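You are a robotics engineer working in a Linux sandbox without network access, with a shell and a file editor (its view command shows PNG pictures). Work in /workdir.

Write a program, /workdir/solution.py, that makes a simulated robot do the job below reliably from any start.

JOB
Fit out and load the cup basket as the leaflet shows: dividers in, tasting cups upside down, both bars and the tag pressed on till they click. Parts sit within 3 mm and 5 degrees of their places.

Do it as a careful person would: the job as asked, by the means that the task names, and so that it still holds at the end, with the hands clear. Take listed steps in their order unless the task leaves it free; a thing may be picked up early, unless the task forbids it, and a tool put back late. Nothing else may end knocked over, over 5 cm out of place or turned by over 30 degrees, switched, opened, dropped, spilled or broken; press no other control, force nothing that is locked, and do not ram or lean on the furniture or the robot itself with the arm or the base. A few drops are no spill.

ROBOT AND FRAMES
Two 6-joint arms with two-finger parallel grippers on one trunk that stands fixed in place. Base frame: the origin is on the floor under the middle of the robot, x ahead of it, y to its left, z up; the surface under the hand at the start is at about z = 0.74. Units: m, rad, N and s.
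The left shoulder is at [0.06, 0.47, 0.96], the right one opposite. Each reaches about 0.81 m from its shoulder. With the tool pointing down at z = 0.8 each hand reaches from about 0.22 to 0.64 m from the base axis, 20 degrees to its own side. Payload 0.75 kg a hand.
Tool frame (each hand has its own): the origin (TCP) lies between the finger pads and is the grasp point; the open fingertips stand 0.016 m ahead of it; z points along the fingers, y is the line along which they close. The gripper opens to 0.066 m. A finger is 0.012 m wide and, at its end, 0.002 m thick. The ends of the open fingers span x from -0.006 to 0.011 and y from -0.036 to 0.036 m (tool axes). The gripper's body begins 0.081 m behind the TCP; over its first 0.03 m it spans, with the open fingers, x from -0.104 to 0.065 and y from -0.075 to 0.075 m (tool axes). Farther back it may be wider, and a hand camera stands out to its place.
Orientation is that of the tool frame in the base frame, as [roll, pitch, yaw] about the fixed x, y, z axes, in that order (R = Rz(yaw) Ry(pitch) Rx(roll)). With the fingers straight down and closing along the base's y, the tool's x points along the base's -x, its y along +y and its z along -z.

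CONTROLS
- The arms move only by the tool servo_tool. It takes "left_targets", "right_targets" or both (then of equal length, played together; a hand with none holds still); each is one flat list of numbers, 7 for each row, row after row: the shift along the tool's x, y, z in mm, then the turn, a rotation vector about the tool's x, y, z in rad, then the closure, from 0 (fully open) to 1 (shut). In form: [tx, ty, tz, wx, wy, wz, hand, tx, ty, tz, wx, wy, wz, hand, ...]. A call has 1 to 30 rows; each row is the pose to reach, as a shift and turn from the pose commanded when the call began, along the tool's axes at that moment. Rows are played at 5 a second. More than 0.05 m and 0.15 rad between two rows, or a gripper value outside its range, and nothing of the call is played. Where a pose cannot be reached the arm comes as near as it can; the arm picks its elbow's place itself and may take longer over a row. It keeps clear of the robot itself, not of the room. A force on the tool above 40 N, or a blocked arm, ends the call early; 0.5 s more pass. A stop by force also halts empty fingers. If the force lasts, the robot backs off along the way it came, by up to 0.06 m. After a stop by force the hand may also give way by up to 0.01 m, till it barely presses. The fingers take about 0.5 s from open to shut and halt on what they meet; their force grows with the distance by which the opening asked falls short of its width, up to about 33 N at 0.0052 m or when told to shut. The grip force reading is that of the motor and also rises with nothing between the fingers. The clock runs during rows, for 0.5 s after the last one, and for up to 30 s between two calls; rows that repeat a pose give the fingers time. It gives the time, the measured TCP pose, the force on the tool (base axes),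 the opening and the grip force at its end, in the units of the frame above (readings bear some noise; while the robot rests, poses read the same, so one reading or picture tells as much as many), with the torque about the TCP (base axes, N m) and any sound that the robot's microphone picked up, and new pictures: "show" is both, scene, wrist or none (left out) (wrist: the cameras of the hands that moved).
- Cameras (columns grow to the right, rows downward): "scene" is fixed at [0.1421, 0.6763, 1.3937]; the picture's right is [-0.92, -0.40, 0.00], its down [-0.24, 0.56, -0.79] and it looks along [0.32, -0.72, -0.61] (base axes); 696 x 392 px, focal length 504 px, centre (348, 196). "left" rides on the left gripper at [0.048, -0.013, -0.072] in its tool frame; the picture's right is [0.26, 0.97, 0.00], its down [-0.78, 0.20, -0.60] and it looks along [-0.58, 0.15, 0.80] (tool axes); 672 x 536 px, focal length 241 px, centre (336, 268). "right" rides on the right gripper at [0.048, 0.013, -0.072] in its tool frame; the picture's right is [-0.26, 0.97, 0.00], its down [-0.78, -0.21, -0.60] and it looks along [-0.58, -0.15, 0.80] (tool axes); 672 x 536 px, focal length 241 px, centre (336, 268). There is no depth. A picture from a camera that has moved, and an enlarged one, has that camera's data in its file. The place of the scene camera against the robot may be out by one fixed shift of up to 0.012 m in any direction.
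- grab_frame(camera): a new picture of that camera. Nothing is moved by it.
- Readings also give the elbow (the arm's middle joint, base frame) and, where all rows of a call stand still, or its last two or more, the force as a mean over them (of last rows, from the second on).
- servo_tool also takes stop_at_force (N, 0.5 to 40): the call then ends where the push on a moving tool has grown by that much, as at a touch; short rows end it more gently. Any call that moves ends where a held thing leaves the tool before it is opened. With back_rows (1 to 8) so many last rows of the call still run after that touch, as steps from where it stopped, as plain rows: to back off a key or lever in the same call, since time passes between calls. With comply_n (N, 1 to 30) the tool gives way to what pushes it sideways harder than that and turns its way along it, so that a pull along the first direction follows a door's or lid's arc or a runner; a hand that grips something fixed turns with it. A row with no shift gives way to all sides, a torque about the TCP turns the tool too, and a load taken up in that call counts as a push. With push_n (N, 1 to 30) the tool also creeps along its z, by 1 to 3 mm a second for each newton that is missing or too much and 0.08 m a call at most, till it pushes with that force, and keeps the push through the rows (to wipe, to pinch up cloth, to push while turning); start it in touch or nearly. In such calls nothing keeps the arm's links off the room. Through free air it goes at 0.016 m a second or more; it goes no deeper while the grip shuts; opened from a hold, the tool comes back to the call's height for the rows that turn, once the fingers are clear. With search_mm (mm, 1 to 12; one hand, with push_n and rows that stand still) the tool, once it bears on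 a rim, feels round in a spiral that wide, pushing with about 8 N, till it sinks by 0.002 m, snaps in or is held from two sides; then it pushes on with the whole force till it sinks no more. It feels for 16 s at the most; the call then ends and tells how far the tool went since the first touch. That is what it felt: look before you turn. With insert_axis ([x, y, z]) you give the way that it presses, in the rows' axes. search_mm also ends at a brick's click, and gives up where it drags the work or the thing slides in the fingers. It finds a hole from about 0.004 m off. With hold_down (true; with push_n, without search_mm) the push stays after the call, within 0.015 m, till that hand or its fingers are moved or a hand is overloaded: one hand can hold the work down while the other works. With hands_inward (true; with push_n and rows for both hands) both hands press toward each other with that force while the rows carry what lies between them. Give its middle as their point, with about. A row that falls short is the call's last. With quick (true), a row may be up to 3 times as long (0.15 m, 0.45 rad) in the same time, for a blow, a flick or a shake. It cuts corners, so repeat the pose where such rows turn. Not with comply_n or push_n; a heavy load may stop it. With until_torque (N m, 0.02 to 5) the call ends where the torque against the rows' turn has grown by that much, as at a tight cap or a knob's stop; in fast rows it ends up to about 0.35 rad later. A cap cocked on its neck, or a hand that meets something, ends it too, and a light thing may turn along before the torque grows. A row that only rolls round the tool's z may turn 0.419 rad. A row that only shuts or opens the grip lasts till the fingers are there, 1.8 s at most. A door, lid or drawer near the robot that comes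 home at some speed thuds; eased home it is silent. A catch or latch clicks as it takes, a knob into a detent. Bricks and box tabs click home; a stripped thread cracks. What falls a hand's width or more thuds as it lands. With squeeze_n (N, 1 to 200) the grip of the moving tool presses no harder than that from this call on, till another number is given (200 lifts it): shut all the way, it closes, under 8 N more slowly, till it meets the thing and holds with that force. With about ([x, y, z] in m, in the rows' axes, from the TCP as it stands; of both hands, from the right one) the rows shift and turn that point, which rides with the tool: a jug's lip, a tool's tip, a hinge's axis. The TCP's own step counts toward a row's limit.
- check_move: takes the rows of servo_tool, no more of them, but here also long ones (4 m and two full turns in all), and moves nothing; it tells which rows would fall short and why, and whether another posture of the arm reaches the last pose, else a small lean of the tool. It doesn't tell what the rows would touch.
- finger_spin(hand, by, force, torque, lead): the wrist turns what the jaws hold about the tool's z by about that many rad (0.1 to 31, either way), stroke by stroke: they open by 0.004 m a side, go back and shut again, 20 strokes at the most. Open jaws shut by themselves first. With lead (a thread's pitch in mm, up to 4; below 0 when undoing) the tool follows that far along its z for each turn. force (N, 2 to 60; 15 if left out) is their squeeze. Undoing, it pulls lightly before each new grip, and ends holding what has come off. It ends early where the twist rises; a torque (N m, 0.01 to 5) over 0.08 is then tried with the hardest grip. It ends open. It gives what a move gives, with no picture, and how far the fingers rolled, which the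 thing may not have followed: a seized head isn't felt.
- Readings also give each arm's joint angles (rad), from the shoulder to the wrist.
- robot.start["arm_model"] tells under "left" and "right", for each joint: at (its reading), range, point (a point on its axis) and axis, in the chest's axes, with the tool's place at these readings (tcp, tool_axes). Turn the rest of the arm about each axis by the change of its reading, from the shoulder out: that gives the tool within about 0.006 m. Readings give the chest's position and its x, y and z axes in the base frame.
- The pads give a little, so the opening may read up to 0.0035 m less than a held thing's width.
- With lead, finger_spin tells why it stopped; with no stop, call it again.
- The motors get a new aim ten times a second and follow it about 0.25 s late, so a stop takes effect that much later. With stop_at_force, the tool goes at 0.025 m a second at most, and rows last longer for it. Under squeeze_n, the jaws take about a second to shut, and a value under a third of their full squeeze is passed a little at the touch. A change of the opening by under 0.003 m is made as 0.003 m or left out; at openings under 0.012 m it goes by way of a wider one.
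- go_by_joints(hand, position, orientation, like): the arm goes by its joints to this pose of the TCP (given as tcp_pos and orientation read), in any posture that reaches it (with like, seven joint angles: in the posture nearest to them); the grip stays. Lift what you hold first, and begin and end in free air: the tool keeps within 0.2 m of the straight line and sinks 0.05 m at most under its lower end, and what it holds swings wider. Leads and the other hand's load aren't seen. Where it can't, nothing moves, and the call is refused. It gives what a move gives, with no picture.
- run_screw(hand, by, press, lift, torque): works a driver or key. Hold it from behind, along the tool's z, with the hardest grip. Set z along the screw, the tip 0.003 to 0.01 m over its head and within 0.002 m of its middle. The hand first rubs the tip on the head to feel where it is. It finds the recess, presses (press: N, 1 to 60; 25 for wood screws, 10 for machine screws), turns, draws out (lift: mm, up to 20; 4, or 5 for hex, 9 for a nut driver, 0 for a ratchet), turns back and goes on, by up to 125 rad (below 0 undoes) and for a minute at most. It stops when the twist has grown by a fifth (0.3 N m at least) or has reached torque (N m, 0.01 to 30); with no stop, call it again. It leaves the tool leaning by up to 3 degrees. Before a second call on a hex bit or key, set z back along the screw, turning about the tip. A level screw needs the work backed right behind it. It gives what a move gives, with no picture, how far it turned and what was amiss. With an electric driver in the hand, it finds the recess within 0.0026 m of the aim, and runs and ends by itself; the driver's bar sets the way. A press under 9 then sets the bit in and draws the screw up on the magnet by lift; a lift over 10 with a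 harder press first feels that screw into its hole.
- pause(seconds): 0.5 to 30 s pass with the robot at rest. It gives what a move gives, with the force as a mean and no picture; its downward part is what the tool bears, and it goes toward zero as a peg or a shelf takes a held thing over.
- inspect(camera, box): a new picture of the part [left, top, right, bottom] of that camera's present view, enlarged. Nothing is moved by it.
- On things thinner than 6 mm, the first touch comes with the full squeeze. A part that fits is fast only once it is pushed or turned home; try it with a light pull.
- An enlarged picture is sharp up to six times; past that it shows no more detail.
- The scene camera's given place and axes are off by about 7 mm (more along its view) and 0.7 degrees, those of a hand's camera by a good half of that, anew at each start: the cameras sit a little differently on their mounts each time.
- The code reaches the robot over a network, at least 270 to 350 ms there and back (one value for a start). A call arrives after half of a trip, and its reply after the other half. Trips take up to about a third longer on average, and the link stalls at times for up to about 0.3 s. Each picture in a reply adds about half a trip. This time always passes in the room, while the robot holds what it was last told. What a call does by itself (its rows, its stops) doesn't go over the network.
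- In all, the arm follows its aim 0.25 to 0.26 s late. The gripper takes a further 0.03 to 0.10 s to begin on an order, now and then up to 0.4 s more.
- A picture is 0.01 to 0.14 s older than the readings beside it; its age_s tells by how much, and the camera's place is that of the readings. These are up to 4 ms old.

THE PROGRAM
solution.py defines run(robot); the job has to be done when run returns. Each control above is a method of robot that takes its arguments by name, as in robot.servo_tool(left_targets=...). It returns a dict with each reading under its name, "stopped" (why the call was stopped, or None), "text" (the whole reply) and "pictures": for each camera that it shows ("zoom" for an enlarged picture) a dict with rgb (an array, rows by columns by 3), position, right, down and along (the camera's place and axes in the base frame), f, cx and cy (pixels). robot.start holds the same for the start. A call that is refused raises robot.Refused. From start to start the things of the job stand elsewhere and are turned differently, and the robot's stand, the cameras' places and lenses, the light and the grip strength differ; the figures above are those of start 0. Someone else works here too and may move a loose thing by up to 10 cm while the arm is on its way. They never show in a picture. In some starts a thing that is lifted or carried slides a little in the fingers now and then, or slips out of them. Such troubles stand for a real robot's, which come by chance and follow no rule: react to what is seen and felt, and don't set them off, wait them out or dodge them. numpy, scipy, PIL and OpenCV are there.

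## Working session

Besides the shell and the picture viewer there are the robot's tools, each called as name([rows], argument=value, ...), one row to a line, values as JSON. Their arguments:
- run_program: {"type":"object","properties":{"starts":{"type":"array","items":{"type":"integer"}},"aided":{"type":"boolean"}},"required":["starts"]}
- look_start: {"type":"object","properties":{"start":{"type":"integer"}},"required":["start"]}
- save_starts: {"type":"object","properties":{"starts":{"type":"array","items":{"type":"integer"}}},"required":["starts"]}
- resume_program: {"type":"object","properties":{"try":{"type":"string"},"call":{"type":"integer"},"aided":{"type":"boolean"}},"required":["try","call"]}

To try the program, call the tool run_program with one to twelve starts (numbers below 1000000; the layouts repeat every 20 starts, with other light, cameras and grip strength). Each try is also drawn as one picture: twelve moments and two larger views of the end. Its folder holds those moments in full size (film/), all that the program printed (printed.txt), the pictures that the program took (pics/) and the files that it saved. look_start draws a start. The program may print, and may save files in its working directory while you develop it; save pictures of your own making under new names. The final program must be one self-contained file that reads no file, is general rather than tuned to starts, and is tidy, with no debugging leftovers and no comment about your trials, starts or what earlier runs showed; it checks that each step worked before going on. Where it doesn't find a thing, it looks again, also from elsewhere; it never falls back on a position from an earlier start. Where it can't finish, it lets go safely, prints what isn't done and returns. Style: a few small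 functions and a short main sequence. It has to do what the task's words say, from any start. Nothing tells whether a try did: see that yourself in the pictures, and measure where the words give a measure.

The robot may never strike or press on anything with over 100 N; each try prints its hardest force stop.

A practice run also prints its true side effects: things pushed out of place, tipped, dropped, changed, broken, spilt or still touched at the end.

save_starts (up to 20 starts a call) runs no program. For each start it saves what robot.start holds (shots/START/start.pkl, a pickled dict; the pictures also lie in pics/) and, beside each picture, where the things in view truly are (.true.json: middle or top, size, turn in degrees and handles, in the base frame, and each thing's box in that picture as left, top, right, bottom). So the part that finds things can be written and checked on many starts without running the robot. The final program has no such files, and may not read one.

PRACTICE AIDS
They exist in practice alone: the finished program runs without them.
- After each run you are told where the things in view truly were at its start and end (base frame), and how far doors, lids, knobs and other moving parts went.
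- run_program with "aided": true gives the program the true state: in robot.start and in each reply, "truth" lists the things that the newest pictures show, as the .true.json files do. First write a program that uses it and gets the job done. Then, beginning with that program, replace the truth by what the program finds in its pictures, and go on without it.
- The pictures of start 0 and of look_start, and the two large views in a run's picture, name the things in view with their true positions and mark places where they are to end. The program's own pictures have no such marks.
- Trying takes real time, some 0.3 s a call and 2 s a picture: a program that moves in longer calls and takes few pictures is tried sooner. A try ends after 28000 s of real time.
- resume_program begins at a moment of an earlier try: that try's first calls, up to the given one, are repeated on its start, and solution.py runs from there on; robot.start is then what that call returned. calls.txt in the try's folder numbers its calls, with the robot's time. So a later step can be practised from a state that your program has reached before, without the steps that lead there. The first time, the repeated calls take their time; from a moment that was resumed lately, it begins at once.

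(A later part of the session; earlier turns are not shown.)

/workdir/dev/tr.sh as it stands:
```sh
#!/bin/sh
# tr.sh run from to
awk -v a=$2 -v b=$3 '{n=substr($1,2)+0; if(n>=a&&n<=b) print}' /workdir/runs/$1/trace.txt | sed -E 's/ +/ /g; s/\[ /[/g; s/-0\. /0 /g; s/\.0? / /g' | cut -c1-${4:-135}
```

run_program(starts=[46,47,48,49,50,51])

```text
start 46: the program ran to its end; ended at 914 s after 422 calls; force stops 0; side effects: none; picture: runs/028_start46/film.png
truly, at the start (base frame, m): 
truly, at the end (base frame, m): long divider middle [0.534, 0.031, 0.769], turned -90.0 degrees; short divider middle [0.535, -0.004, 0.769], turned -180.0 degrees; short divider middle [0.534, 0.067, 0.769], turned 0.0 degrees; tasting cup middle [0.498, 0.102, 0.779], turned 153.0 degrees; tasting cup middle [0.57, 0.104, 0.779], turned 69.0 degrees; tasting cup middle [0.571, 0.03, 0.779], turned 74.0 degrees; tasting cup middle [0.497, 0.032, 0.779], turned 108.0 degrees; tasting cup middle [0.571, -0.041, 0.779], turned 101.0 degrees; tasting cup middle [0.499, -0.041, 0.779], turned 132.0 degrees; hold-down bar middle [0.487, -0.285, 0.748], turned 21.0 degrees; hold-down bar middle [0.499, 0.302, 0.748], turned -12.0 degrees; colour tag middle [0.349, 0.16, 0.754], turned 160.0 degrees; filter cover middle [0.39, -0.57, 0.767], turned -86.0 degrees; orange scrap tray middle [0.56, -0.44, 0.755], turned -90.0 degrees; divider stand middle [0.367, 0.049, 0.749], turned -89.0 degrees; filter body middle [0.54, -0.64, 0.781], turned -90.0 degrees
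Trouble: the cup is no longer where it was
Trouble: no basket is found
Trouble: no basket is found
Trouble: no basket is found
Trouble: no basket is found
Trouble: stopped in row 4 (right hand): the held thing left the tool; the commanded pose is now the measured one
Not done: bar, bar, tag
cpu 55

start 47: the program ran to its end; ended at 580 s after 231 calls; force stops 0; side effects: none; picture: runs/028_start47/film.png
truly, at the start (base frame, m): 
truly, at the end (base frame, m): 
Trouble: stopped in row 7 (right hand): the held thing left the tool; the commanded pose is now the measured one
Trouble: the cup is no longer where it was
Trouble: the cup is no longer where it was
Trouble: the cup is no longer where it was
Trouble: the cup is no longer where it was
Trouble: the cup is no longer where it was
Not done: cup, cup, cup, cup, cup, bar, bar, tag
cpu 44

start 48: the program crashed; ended at 773 s after 360 calls; force stops 0; side effects: none; picture: runs/028_start48/film.png
truly, at the start (base frame, m): 
truly, at the end (base frame, m): long divider middle [0.53, 0.034, 0.769], turned -89.0 degrees; short divider middle [0.531, -0.002, 0.769], turned -179.0 degrees; short divider middle [0.53, 0.07, 0.769], turned 1.0 degrees; tasting cup middle [0.492, 0.105, 0.779], turned -154.0 degrees; tasting cup middle [0.567, 0.034, 0.779], turned 89.0 degrees; tasting cup middle [0.494, 0.032, 0.779], turned 112.0 degrees; tasting cup middle [0.568, -0.038, 0.779], turned 134.0 degrees; tasting cup middle [0.496, -0.038, 0.779], turned 125.0 degrees; hold-down bar middle [0.494, 0.033, 0.82], turned 91.0 degrees; hold-down bar middle [0.473, 0.3, 0.748], turned 45.0 degrees; colour tag middle [0.323, 0.187, 0.754], turned -42.0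 degrees; blue cup basket middle [0.516, 0.033, 0.781], turned -89.0 degrees; filter cover middle [0.39, -0.57, 0.767], turned -86.0 degrees; divider stand middle [0.356, -0.014, 0.749], turned -100.0 degrees; cup basket leaflet middle [0.806, 0.126, 0.873], turned -101.0 degrees; orange scrap tray middle [0.56, -0.44, 0.755], turned -90.0 degrees
cpu 46
Traceback (most recent call last):
  File "solution.py", line 1149, in run
    try: _run(_R(robot))
         ~~~~^^^^^^^^^^^
  File "solution.py", line 1022, in run
    work(bench, attempt)
    ~~~~^^^^^^^^^^^^^^^^
  File "solution.py", line 1015, in work
    bench.fit_part(kind, place)
    ~~~~~~~~~~~~~~^^^^^^^^^^^^^
  File "solution.py", line 1116, in _f
    return _fp(self,kind,place)
  File "solution.py", line 960, in fit_part
    self.put_down(plan.arm, part, Thing(part.shape, spot @ plan.end))
    ~~~~~~~~~~~~~^^^^^^^^^^^^^^^^^^^^^^^^^^^^^^^^^^^^^^^^^^^^^^^^^^^^
  File "solution.py", line 1095, in g
    finally: _log(name,desc(self,*a,**k))
                       ~~~~^^^^^^^^^^^^^
  File "solution.py", line 1100, in <lambda>
    _wrapm('put_down',lambda b,a,p,T:f'{T[:3,3]}')
                                        ~^^^^^^
TypeError: 'Thing' object is not subscriptable

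start 49: the program ran to its end; ended at 1013 s after 475 calls; force stops 0; side effects: none; picture: runs/028_start49/film.png
truly, at the start (base frame, m): 
truly, at the end (base frame, m): long divider middle [0.515, 0.07, 0.769], turned -90.0 degrees; short divider middle [0.515, 0.034, 0.769], turned 0.0 degrees; short divider middle [0.515, 0.106, 0.769], turned 0.0 degrees; tasting cup middle [0.551, 0.143, 0.779], turned 43.0 degrees; tasting cup middle [0.479, 0.143, 0.779], turned 177.0 degrees; tasting cup middle [0.552, 0.072, 0.779], turned 60.0 degrees; tasting cup middle [0.479, 0.07, 0.779], turned 145.0 degrees; tasting cup middle [0.552, -0.002, 0.779], turned 124.0 degrees; tasting cup middle [0.479, -0.002, 0.779], turned 114.0 degrees; hold-down bar middle [0.479, 0.07, 0.82], turned 90.0 degrees; hold-down bar middle [0.551, 0.07, 0.82], turned -90.0 degrees; colour tag middle [0.419, 0.07, 0.774], turned -90.0 degrees; filter cover middle [0.34, -0.52, 0.767], turned -86.0 degrees; orange scrap tray middle [0.51, -0.39, 0.755], turned -90.0 degrees; filter body middle [0.49, -0.59, 0.781], turned -90.0 degrees; divider stand middle [0.32, 0.108, 0.749], turned -79.0 degrees
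Trouble: the cup is no longer where it was
Trouble: stopped in row 6 (right hand): the held thing left the tool; the commanded pose is now the measured one
Trouble: the cup is not seated
Done.
cpu 68

start 50: the program crashed; ended at 1076 s after 503 calls; force stops 0; side effects: none; picture: runs/028_start50/film.png
truly, at the start (base frame, m): 
truly, at the end (base frame, m): long divider middle [0.56, 0.037, 0.769], turned -90.0 degrees; short divider middle [0.56, 0.001, 0.769], turned 0.0 degrees; short divider middle [0.559, 0.073, 0.769], turned 0.0 degrees; tasting cup middle [0.523, 0.108, 0.779], turned 61.0 degrees; tasting cup middle [0.596, 0.036, 0.779], turned 38.0 degrees; tasting cup middle [0.595, 0.11, 0.779], turned 33.0 degrees; tasting cup middle [0.525, 0.037, 0.779], turned 75.0 degrees; tasting cup middle [0.597, -0.035, 0.779], turned 152.0 degrees; tasting cup middle [0.524, -0.036, 0.779], turned 155.0 degrees; hold-down bar middle [0.59, -0.305, 0.748], turned 45.0 degrees; hold-down bar middle [0.563, 0.323, 0.748], turned -9.0 degrees; colour tag middle [0.374, 0.15, 0.754], turned 130.0 degrees; orange scrap tray middle [0.61, -0.44, 0.755], turned -90.0 degrees; filter cover middle [0.44, -0.57, 0.767], turned -86.0 degrees; filter body middle [0.59, -0.64, 0.781], turned -90.0 degrees; blue cup basket middle [0.545, 0.037, 0.781], turned -90.0 degrees
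Trouble: stopped in row 5 (left hand): the force on the tool changed by as much as was asked; the commanded pose now lies on the row's line, as far along as the tool got
Trouble: the cup is not seated
Trouble: the cup is no longer where it was
cpu 75
Traceback (most recent call last):
  File "solution.py", line 1149, in run
    try: _run(_R(robot))
         ~~~~^^^^^^^^^^^
  File "solution.py", line 1022, in run
    work(bench, attempt)
    ~~~~^^^^^^^^^^^^^^^^
  File "solution.py", line 1015, in work
    bench.fit_part(kind, place)
    ~~~~~~~~~~~~~~^^^^^^^^^^^^^
  File "solution.py", line 1116, in _f
    return _fp(self,kind,place)
  File "solution.py", line 960, in fit_part
    self.put_down(plan.arm, part, Thing(part.shape, spot @ plan.end))
    ~~~~~~~~~~~~~^^^^^^^^^^^^^^^^^^^^^^^^^^^^^^^^^^^^^^^^^^^^^^^^^^^^
  File "solution.py", line 1095, in g
    finally: _log(name,desc(self,*a,**k))
                       ~~~~^^^^^^^^^^^^^
  File "solution.py", line 1100, in <lambda>
    _wrapm('put_down',lambda b,a,p,T:f'{T[:3,3]}')
                                        ~^^^^^^
TypeError: 'Thing' object is not subscriptable

start 51: the program ran to its end; ended at 977 s after 424 calls; force stops 1, the hardest at 40 N; side effects: none; picture: runs/028_start51/film.png
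truly, at the start (base frame, m): 
truly, at the end (base frame, m): long divider middle [0.516, 0.043, 0.769], turned -89.0 degrees; short divider middle [0.517, 0.006, 0.769], turned 1.0 degrees; short divider middle [0.516, 0.078, 0.769], turned 1.0 degrees; tasting cup middle [0.551, 0.115, 0.779], turned 63.0 degrees; tasting cup middle [0.48, 0.113, 0.779], turned -165.0 degrees; tasting cup middle [0.551, 0.043, 0.779], turned 62.0 degrees; tasting cup middle [0.481, 0.041, 0.779], turned 135.0 degrees; tasting cup middle [0.553, -0.029, 0.779], turned 124.0 degrees; tasting cup middle [0.481, -0.03, 0.779], turned 111.0 degrees; hold-down bar middle [0.48, 0.042, 0.82], turned 91.0 degrees; hold-down bar middle [0.474, 0.306, 0.748], turned -9.0 degrees; colour tag middle [0.435, 0.234, 0.754], turned 15.0 degrees; filter cover middle [0.39, -0.57, 0.767], turned -86.0 degrees; orange scrap tray middle [0.56, -0.44, 0.755], turned -90.0 degrees; filter body middle [0.54, -0.64, 0.781], turned -90.0 degrees
Trouble: stopped in row 9 (right hand): the force on the tool passed its limit at 40 N (the readings are from after the stop); the commanded pose is now the measured one
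Trouble: no basket is found
Trouble: no basket is found
Trouble: no basket is found
Trouble: no basket is found
Trouble: no basket is found
Not done: bar, bar, tag
cpu 53
```

```bash
cd /workdir; for s in 46 47 48 49 50 51; do echo "== $s"; grep -E "PRINT|stop:|press_home|put_down" -B1 runs/028_start$s/trace.txt | grep -v -E "^--|PRINT cpu" | sed -E 's/ +/ /g; s/\[ /[/g' | cut -c1-140 | head -32; done
```

```text
== 46
[288] take cup [535.7 225.5] left tilt 10 g 1 w 50 gap 66.0
[288] PRINT Trouble: the cup is no longer where it was
[301] survey B [538.5 35.5 741. ] edge 297 RACK[375 52] CUP[424 214] CUP[536 225] BAR[503 306] BAR[489 -282] TAG[352 164]
[301] PRINT Trouble: no basket is found
[315] survey B [538.5 35.5 741. ] edge 297 RACK[375 52] CUP[424 214] CUP[536 225] BAR[503 306] BAR[489 -282] TAG[352 164]
[315] PRINT Trouble: no basket is found
[329] survey B [538.5 35.5 741. ] edge 297 RACK[375 52] CUP[424 214] CUP[536 225] BAR[503 306] BAR[489 -282] TAG[352 164]
[329] PRINT Trouble: no basket is found
[343] survey B [538.5 35.5 741. ] edge 297 RACK[375 52] CUP[424 214] CUP[536 225] BAR[503 306] BAR[489 -282] TAG[352 164]
[343] PRINT Trouble: no basket is found
[415] take bar [492. -284.] right tilt 10 g -85 w 18 gap 17.0
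[416] stop: stopped in row 4 (right hand): the held thing left the tool; the comma [1.8, 0.4, -0.4]
[418] PRINT Trouble: stopped in row 4 (right hand): the held thing left the tool; the commanded pose is now the measured one
[422] PRINT Not done: bar, bar, tag
== 47
[144] take cup [463.6 -211.9] right tilt 16 g -0 w 50 gap 48.6
[145] stop: stopped in row 7 (right hand): the held thing left the tool; the comma [0.1, 0.2, 0.2]
[147] PRINT Trouble: stopped in row 7 (right hand): the held thing left the tool; the commanded pose is now the measured one
[166] take cup [473.3 -229.1] right tilt 16 g -0 w 50 gap 65.5
[166] PRINT Trouble: the cup is no longer where it was
[182] take cup [473.9 -227.7] right tilt 16 g -0 w 50 gap 65.5
[182] PRINT Trouble: the cup is no longer where it was
[198] take cup [473.9 -227.7] right tilt 16 g -0 w 50 gap 65.5
[198] PRINT Trouble: the cup is no longer where it was
[214] take cup [473.7 -228.5] right tilt 16 g -0 w 50 gap 65.5
[214] PRINT Trouble: the cup is no longer where it was
[230] take cup [474. -228.1] right tilt 16 g -0 w 50 gap 65.5
[230] PRINT Trouble: the cup is no longer where it was
[231] PRINT Not done: cup, cup, cup, cup, cup, bar, bar, tag
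== 48
[339] miss [0.5 -0.1 0.1 -0.1 -0.1 -0. ] FREE BAR clicks 0
[344] stop: None heard: snap [-3.7, -4.5, 0.8]
[345] press_home 22 clicks 1
 File "solution.py", line 960, in fit_part
 self.put_down(plan.arm, part, Thing(part.shape, spot @ plan.end))
 File "solution.py", line 1100, in <lambda>
 _wrapm('put_down',lambda b,a,p,T:f'{T[:3,3]}')

== 49
[173] take cup [348.8 -145.9] left tilt 32 g -4 w 50 gap 65.8
[173] PRINT Trouble: the cup is no longer where it was
[192] take cup [335.9 -232.1] right tilt 32 g -4 w 50 gap 49.5
[193] stop: stopped in row 6 (right hand): the held thing left the tool; the comma [0.5, 0.0, 0.1]
[195] PRINT Trouble: stopped in row 6 (right hand): the held thing left the tool; the commanded pose is now the measured one
[331] miss [3.2 -4.5 2.3 -6.9 -3.9 -0.2] FREE CUP clicks 0
[331] PRINT Trouble: the cup is not seated
[399] miss [-0.3 -0.8 1. 0.5 0.2 0.1] FREE BAR clicks 0
[405] stop: None heard: snap [3.2, 3.9, 6.0]
[406] press_home 22 clicks 1
[431] miss [0.2 -0.6 0.7 0.1 -0.5 -0. ] FREE BAR clicks 0
[437] stop: None heard: snap [-2.0, 1.3, 3.9]
[438] press_home 22 clicks 1
[465] miss [0.1 -0.5 1. 0.1 -0.1 0.3] FREE TAG clicks 1
[470] stop: None heard: snap [2.4, -2.0, 3.4]
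[471] press_home 22 clicks 2
[473] miss [-0.1 0.1 -0.2 -0.5 -0.1 0.1] FREE TAG clicks 2
[475] PRINT Done.
== 50
[51] refind 56 56 [56 60] [0.2 -0.5 0. 0. 0. -0. ]
[52] stop: stopped in row 5 (left hand): the force on the tool changed by as much [-0.5, 1.3, -0.2]
[54] take basket [616.5 24.9] left tilt 27 g 88 w 4 gap 19.7
[54] PRINT Trouble: stopped in row 5 (left hand): the force on the tool changed by as much as was asked; the commanded pose now lies on the 
[399] miss [4. -5.8 2.9 -7.3 -6.6 -0.3] FREE CUP clicks 0
[399] PRINT Trouble: the cup is not seated
[418] take cup [527.8 108.7] left tilt 16 g -0 w 50 gap 65.8
[418] PRINT Trouble: the cup is no longer where it was
 File "solution.py", line 960, in fit_part
 self.put_down(plan.arm, part, Thing(part.shape, spot @ plan.end))
 File "solution.py", line 1100, in <lambda>
 _wrapm('put_down',lambda b,a,p,T:f'{T[:3,3]}')

== 51
[331] miss [0.2 -0.4 0.5 0.2 -0.2 -0.1] FREE BAR clicks 0
[335] stop: None heard: snap [0.5, -0.7, 2.9]
[336] press_home 22 clicks 1
[338] miss [1.1 -2.1 -2.6 -0.5 -0.2 -0.4] FREE BAR clicks 1
[343] press_home 28 clicks 1
[345] miss [1.1 -1.9 -2.5 -0.5 -0.2 -0.4] FREE BAR clicks 1
[349] stop: stopped in row 9 (right hand): the force on the tool passed its limit [-0.4, -0.7, -0.1]
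[351] press_home 34 clicks 1
[351] PRINT Trouble: stopped in row 9 (right hand): the force on the tool passed its limit at 40 N (the readings are from after the stop); t
[367] survey B [519.9 39.7 739.6] edge 295 RACK[350 -3] BAR[478 304] TAG[440 231]
[367] PRINT Trouble: no basket is found
[381] survey B [519.9 39.7 739.6] edge 295 RACK[350 -3] BAR[478 304] TAG[440 231]
[381] PRINT Trouble: no basket is found
[395] survey B [519.9 39.7 739.6] edge 295 RACK[350 -3] BAR[478 304] TAG[440 231]
[395] PRINT Trouble: no basket is found
[409] survey B [519.9 39.7 739.6] edge 295 RACK[350 -3] BAR[478 304] TAG[440 231]
[409] PRINT Trouble: no basket is found
[423] survey B [519.9 39.7 739.6] edge 295 RACK[350 -3] BAR[478 304] TAG[440 231]
[423] PRINT Trouble: no basket is found
[424] PRINT Not done: bar, bar, tag
```

```bash
cd /workdir; sed -i "s/lambda b,a,p,T:f'{T\[:3,3\]}'/lambda b,a,p,T:f'{T.world()[:3,3]}'/" src/x_hooks.py; dev/tr.sh 028_start46 283 288; dev/tr.sh 028_start49 322 332;  dev/tr.sh 028_start50 392 420; dev/tr.sh 028_start51 326 346; python - <<'E'
import cv2,glob,numpy as np
g=lambda r,n:cv2.imread(glob.glob(f'/workdir/runs/028_start{r}/v{n:03d}_*.jpg')[0])
a=np.hstack([g(47,166),g(46,288)]); cv2.imwrite('/workdir/tmp/a.png',cv2.resize(np.vstack([a,g(49,331),g(51,338)]),None,fx=.8,fy=.8,interpolation=cv2.INTER_AREA))
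E
```

```text
[283] align 70 84 [70 89 85 92] [0.4 0.1 0 -0.2 0 -0.1] [0.3 1 -0.2 1.3 -0.1 0 ]
[283] miss [1.1 -1.5 0.5 -0.6 -0.7 0 ] FREE CUP clicks 0
[283] STEP 7 cpu 41
[286] refind 93 93 [93 98] [0.2 0.4 0 0 0 0 ]
[288] refind 0 0 [6 0] [0.2 -1.9 0 0 0 0 ]
[288] take cup [535.7 225.5] left tilt 10 g 1 w 50 gap 66.0
[288] PRINT Trouble: the cup is no longer where it was
[327] align 74 89 [74 87 92 93] [0.2 0.2 0.2 -0.1 -0.3 0.1] [-0.1 0.1 0.5 0.4 0.3 0 ]
[327] miss [0 0.7 0.5 -0.1 -0.3 -0.1] held CUP clicks 0
[331] align 56 48 [70 86 56 56] [-0.7 0.1 -0.2 0.1 0.1 -0.1] [-0.2 6.1 1.7 7.7 -0.2 -0.1]
[331] miss [3.2 -4.5 2.3 -6.9 -3.9 -0.2] FREE CUP clicks 0
[331] PRINT Trouble: the cup is not seated
[395] align 70 90 [70 79 90 93] [1.3 -0.6 0.8 -0.2 -0.3 0.1] [0 0 0.1 -0.1 0 0 ]
[395] miss [-0.9 0.8 3.4 0.3 0.3 -0.2] held CUP clicks 0
[399] align 56 48 [62 80 57 56] [-0.2 0.5 -0.5 0 0 0 ] [1.2 8.1 -0.5 10.2 -0.5 -0.1]
[399] miss [4 -5.8 2.9 -7.3 -6.6 -0.3] FREE CUP clicks 0
[399] PRINT Trouble: the cup is not seated
[413] survey B [560.3 41.4 741.3] edge 345 RACK[397 52] CUP[653 222] BAR[562 328] BAR[592 -301] TAG[373 154]
[413] STEP 7 cpu 64
[416] refind 38 38 [37 48] [-1.3 -0.9 0 0 0 0 ]
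[418] refind 17 17 [31 17] [1.2 -0.8 0 0 0 0 ]
[418] take cup [527.8 108.7] left tilt 16 g -0 w 50 gap 65.8
[418] PRINT Trouble: the cup is no longer where it was
[327] align 75 82 [75 88 81 94] [0 0.2 0.1 0.1 0 0 ] [0 -0.4 -0.1 -0.1 0 0 ]
[327] miss [0.2 -1.1 2.6 -0.1 -0.2 -0.1] held BAR clicks 0
[331] align 71 83 [71 84 86 98] [-0.4 -0.2 -0.6 -0.1 0 0 ] [0 0.6 -2.1 0.3 0 0 ]
[331] miss [0.2 -0.4 0.5 0.2 -0.2 -0.1] FREE BAR clicks 0
[335] stop: None heard: snap [0.5, -0.7, 2.9]
[336] press_home 22 clicks 1
[338] align 70 62 [70 89 84 98] [0.3 -0.3 0.4 0 0.3 0.1] [1 -1.7 -3.1 -0.7 0 -0.3]
[338] miss [1.1 -2.1 -2.6 -0.5 -0.2 -0.4] FREE BAR clicks 1
[343] press_home 28 clicks 1
[345] align 69 74 [69 89 77 95] [0.1 0.4 -0.1 0 -0.1 0 ] [0 0.2 0.1 0 0 0.1]
[345] miss [1.1 -1.9 -2.5 -0.5 -0.2 -0.4] FREE BAR clicks 1
```

View /workdir/tmp/a.png

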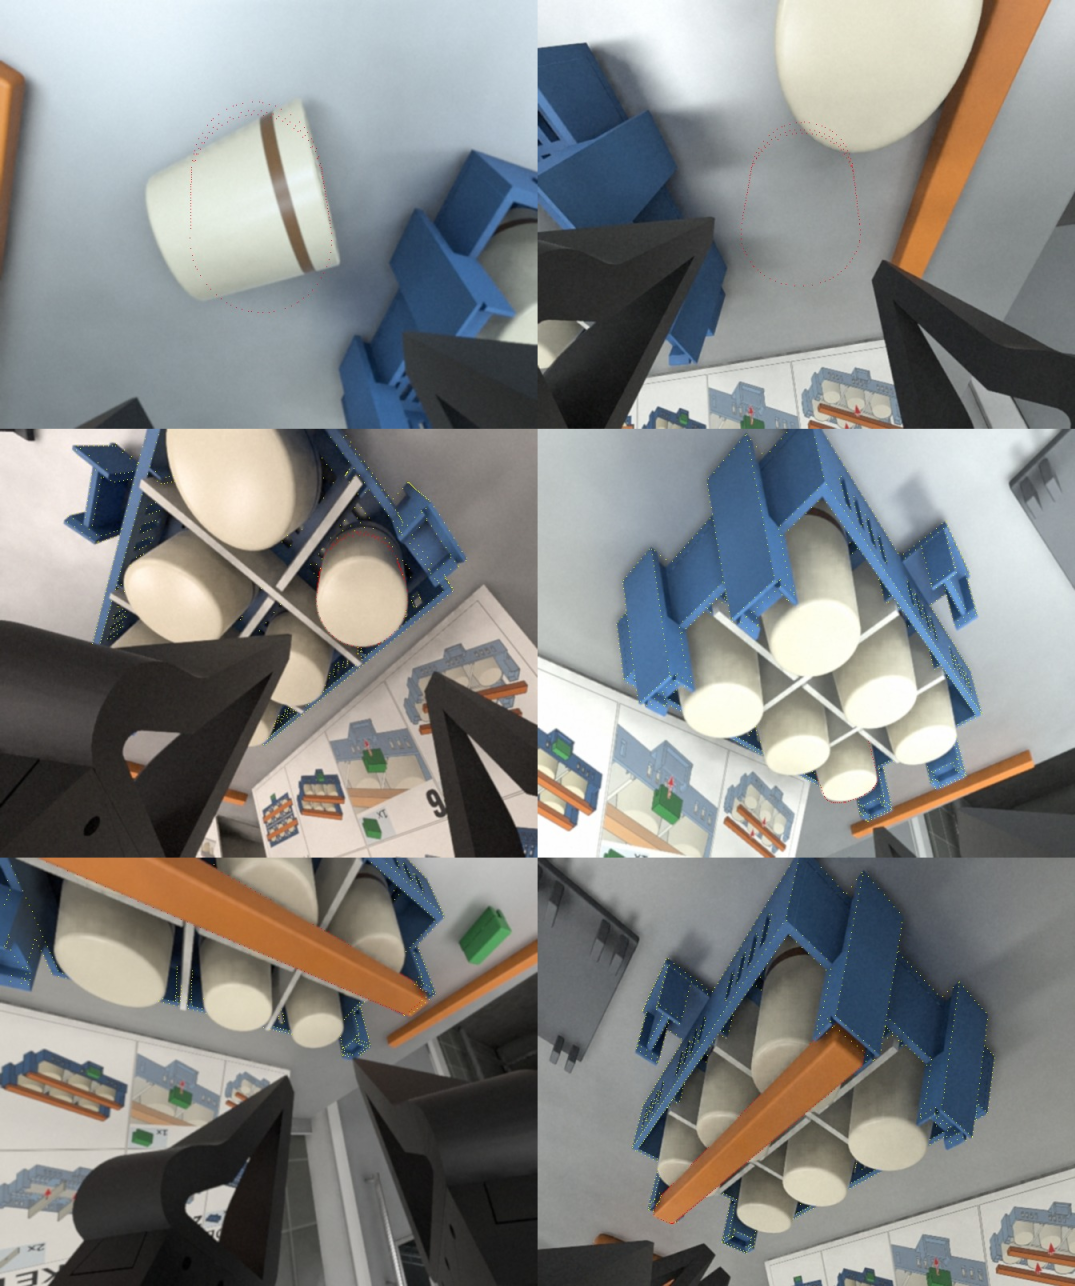

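```bash
cd /workdir; wc -l src/*; cat src/p0_head.py src/p1_shapes.py
```

```text
   61 src/p0_head.py
  151 src/p1_shapes.py
  200 src/p2_vision.py
  189 src/p3_arm.py
   58 src/p4_bench.py
  374 src/p5_job.py
   35 src/x_cal.py
  118 src/x_hooks.py
   21 src/x_met.py
   16 src/x_noise.py
   29 src/x_press.py
   35 src/x_survey.py
 1287 total
"""Fit out and load the cup basket: dividers, cups, bars and tag.

Lengths are in mm and poses are 4 x 4 matrices. Things are measured by fitting the edges of
their shapes to the hand cameras' pictures; the idle hand watches the working one.
"""
import collections
import functools
import itertools

import cv2
import numpy as np
from scipy.optimize import least_squares
from scipy.spatial import ConvexHull
from scipy.spatial.transform import Rotation

inv, norm, rad = np.linalg.inv, np.linalg.norm, np.radians


class Trouble(Exception):
    """A step that did not work."""


# ---------------------------------------------------------------- poses

def pose(shift=(0, 0, 0), turn=(0, 0, 0)):
    T = np.eye(4)
    T[:3, :3], T[:3, 3] = cv2.Rodrigues(np.array(turn, float))[0], shift
    return T


def poses(twists):
    """Many poses at once, from rows of a shift and a rotation vector."""
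    T = np.tile(np.eye(4), (len(twists), 1, 1))
    T[:, :3, :3], T[:, :3, 3] = Rotation.from_rotvec(twists[:, 3:]).as_matrix(), twists[:, :3]
    return T


def flat(x=0, y=0, z=0, yaw=0):
    return pose((x, y, z), (0, 0, yaw))


def twist(T):
    """The shift and the rotation vector of a pose."""
    return np.r_[T[:3, 3], Rotation.from_matrix(T[:3, :3]).as_rotvec()]


def carry(T, points):
    return np.asarray(points) @ T[:3, :3].T + T[:3, 3]


def heading(T):
    return np.arctan2(-T[0, 1], T[1, 1])


def unit(v):
    return v / (norm(v, axis=-1, keepdims=True) + 1e-12)


def ramp(value, low, high):
    return np.clip((value - low) / (high - low), 0, 1)

# ---------------------------------------------------------------- shapes

def box(xs, ys, zs):
    return np.array(list(itertools.product(xs, ys, zs)), float)


def rounded(xs, ys, zs, radius):
    """A box with rounded edges."""
    corners, ball = box(xs, ys, zs), unit(box((0, 1), (0, 1), (0, 1))[1:])
    return (corners[:, None] + radius * np.sign(corners - corners.mean(0))[:, None] * (ball - 1)).reshape(-1, 3)


def sheet(*outline):
    """A piece of divider, from its corners along y and z."""
    return np.array([(x, y, z) for x in (-2, 2) for y, z in outline], float)


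def mirrored(*pieces):
    return [piece * (1, side, 1) for piece in pieces for side in (-1, 1)]


def circle(radius, z):
    angle = np.arange(36) * np.pi / 18
    return np.c_[radius * np.cos(angle), radius * np.sin(angle), np.full(36, z)]


def hole(middle, a, b, normal):
    """The four sides of a hole with half widths a and b, as marks."""
    corners = np.add(middle, np.array([[-1, -1], [1, -1], [1, 1], [-1, 1]]) @ [a, b])
    return [(.85 * p + .15 * q, .15 * p + .85 * q, normal) for p, q in zip(corners, np.roll(corners, 1, 0))]


class Shape:
    """Convex pieces and marks on them, kept as planes and edge points. The key is a plainer shape to search by."""

    def __init__(self, colour, pieces, marks=(), step=2.5, key=None):
        hulls = [ConvexHull(piece) for piece in pieces]
        planes = [np.unique(hull.equations.round(6), axis=0) for hull in hulls]
        self.colour, self.key = colour, key or self
        self.planes, self.firsts = np.vstack(planes), np.cumsum([0, *map(len, planes[:-1])])
        edges = [(a, b, n, n, -1) for a, b, n in marks]
        for k, hull in enumerate(hulls):
            normals = hull.equations[:, :3]
            for (i, corner), j in np.ndenumerate(hull.neighbors):
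                if i < j and normals[i] @ normals[j] < .99999:
                    edges.append((*hull.points[np.delete(hull.simplices[i], corner)], normals[i], normals[j], k))
        a, b, n1, n2, owner = (np.array(column) for column in zip(*edges))
        lengths = norm(b - a, axis=1)
        at = np.arange(step / 2, lengths.sum(), step)
        i = np.searchsorted(lengths.cumsum(), at)
        points = b[i] + (a - b)[i] * ((lengths.cumsum()[i] - at) / lengths[i])[:, None]
        buried = (self.distances(points) < .01) & (owner[i, None] != np.arange(len(pieces))) & (owner[i, None] >= 0)
        self.points, i = points[~buried.any(1)], i[~buried.any(1)]
        self.along, self.faces, self.outward = unit(b - a)[i], np.stack([n1[i], n2[i]]), unit(n1 + n2)[i]
        self.lengthwise = (abs(self.along[:, 1]) > .9) & (abs(self.points[:, 1]) < .9 * self.points[:, 1].max())
        self.sharp = (owner[i] < 0) | ((n1 * n2).sum(1)[i] < .3)

    def distances(self, points):
        """For each point and piece, about how far the point lies outside it."""
        return np.maximum.reduceat(points @ self.planes[:, :3].T + self.planes[:, 3], self.firsts, 1)

    def hides(self, points, eye):
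        """Which points lie behind one of the pieces, or deep in it."""
        near, far = (p @ self.planes[:, :3].T + self.planes[:, 3] for p in (points + 2 * unit(eye - points), eye))
        cuts = near / (near - far + 1e-9)
        enter = np.maximum.reduceat(np.where(near >= far, cuts, 0), self.firsts, 1)
        leave = np.minimum.reduceat(np.where(near < far, cuts, 1), self.firsts, 1)
        return (np.maximum(enter, 0) < leave).any(1)

    def edges_from(self, eye, i=slice(None)):
        """Which points lie on the outline and which on a crease that faces the eye."""
        first, second = (eye @ n[i].T > (n[i] * self.points[i]).sum(1) for n in self.faces)
        return first != second, first & second & self.sharp[i]


def basket_shape():
    """The basket's x runs away from the tag's holder, its y along the bars; heights count from its feet's tops."""
    pieces, marks = [box((-72, 72), (-108, 108), (0, 4))], []
    for s in (-1, 1):
        pieces += [box((s * 72, s * 76), (-112, 112), (0, 40)), box((-72, 72), (s * 108, s * 112), (0, 40)),
                   box((-103, -89), (s * 16.4, s * 20.7), (3, 29.4))]
        for k in (-1, 1):
            x = 36 * k
            pieces += [box((k * 2.3, k * 5.6), (s * 103, s * 108), (4, 38.6)),
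                       box((x - 13.5, x + 13.5), (s * 112, s * 124), (0, 67)),
                       box((x - 13.5, x + 13.5), (s * 119.9, s * 124), (67, 78))]
            for m in (-1, 1):
                pieces += [box((s * 67, s * 72), (x + m * 2.3, x + m * 5.6), (4, 38.6)),
                           box((x + m * 9.3, x + m * 13.5), (s * 109.6, s * 119.9), (67, 74.3))]
        for y in (-72, 0, 72):
            for i, j in itertools.product((-20, 0, 20), range(-22, 23, 11)):
                marks += hole((36 * s + i, y + j, 4), (7.8, 0, 0), (0, 2.8, 0), (0, 0, 1))
            for j, (x, side) in itertools.product((-18, -6, 6, 18), ((76, 1), (71.9, -1))):
                marks += hole((s * x, y + j, 23.3), (0, 3, 0), (0, 0, 8.75), (s * side, 0, 0))
    pieces += [box((-105, -76), (-21, 21), (0, 3)), box((-97.9, -94.3), (-16.4, 16.4), (3, 26.4))]
    blocks = [box((-76, 76), (-112, 112), (0, 40)), box((-104, -76), (-21, 21), (0, 31)),
              *mirrored(*(box((x - 13.5, x + 13.5), (112, 124), (0, 78)) for x in (-36, 36)))]
    feet = (0, 0, 3.5)
    return Shape('blue', np.add(pieces, feet), [(a + feet, b + feet, normal) for a, b, normal in marks], 3.5,
                 Shape('blue', np.add(blocks, feet)))


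def cup_shape(R=28.5, r=24.5, H=62.8, b0=9.5, b1=13.7, e=4.2):
    band = [(p, q, unit(p * (1, 1, 0))) for z in (b0, b1) for ring in [circle(R + (r - R) * z / (H - e), z)]
            for p, q in zip(ring, np.roll(ring, 1, 0))]
    rings = ((R, 0), (r, H - e), (r - .3 * e, H - .3 * e), (r - e, H))
    return Shape('cream', [np.vstack([circle(r, z) for r, z in rings])], band)


def long_shape(L=107.5, H=41.5, S=20.3, c=3):
    return Shape(None, [sheet((-L, S), (-L, c), (c - L, 0), (L - c, 0), (L, c), (L, S)),
                        sheet((-33.6, S), (-33.6, H - 2), (-31.6, H), (31.6, H), (33.6, H - 2), (33.6, S))]
                 + mirrored(sheet((38.4, S), (38.4, H - 2), (40.4, H), (L, H), (L, S))), step=1.5)


def short_shape(L=71.4, H=41.5, S=21, c=3):
    return Shape(None, [sheet((-L, S), (-L, H), (L, H), (L, S))]
                 + mirrored(sheet((2.4, S), (2.4, 2), (4.4, 0), (L - c, 0), (L, c), (L, S))), step=1.5)


def bar_shape(w=9, L=119, H=17.8, r=2.2):
    return Shape('orange', [rounded((-w, w), (-L, L), (0, H), r)])


def tag_shape(w=7.5, L=16, H=27.8, l=12, r=1.4):
    return Shape('green', [rounded((-w, w), (-L, L), (l, H), r)]
                 + [box((s * 2.2, s * w), (-L, L), (0, l)) for s in (-1, 1)], step=1)


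def rack_shape(w=46.5, L=60.3, H=3):
    return Shape('dark', [box((-w, w), (-L, L), (0, H))])


def finger(side, length):
    """The corners of a finger's wedge, from its tip back by the given length."""
    tip, back = box((-.9, 8.6), (0, side * 2.5), [16]), box((-9.8, 13.9), (side * 2.4, side * 12.6), [-9])
    return np.vstack([tip, tip + (back - tip) * length / 25])


@functools.lru_cache
def hand_shape(side, gap):
    """The fingers, the camera and the gripper's body."""
    return Shape(None, [finger(s, 97) + (0, s * gap / 2, 0) for s in (-1, 1)]
                 + [box((39, 65), (-26 * side, 0), (-93, -67)), box((-104, 45), (-75, 75), (-200, -81))], step=6)


BASKET, CUP, LONG, SHORT = basket_shape(), cup_shape(), long_shape(), short_shape()
RACK, BAR, TAG = rack_shape(), bar_shape(), tag_shape()
FINGERTIPS = Shape('dark', [finger(s, 25) + (0, 33 * s, 0) for s in (-1, 1)], step=1)
```

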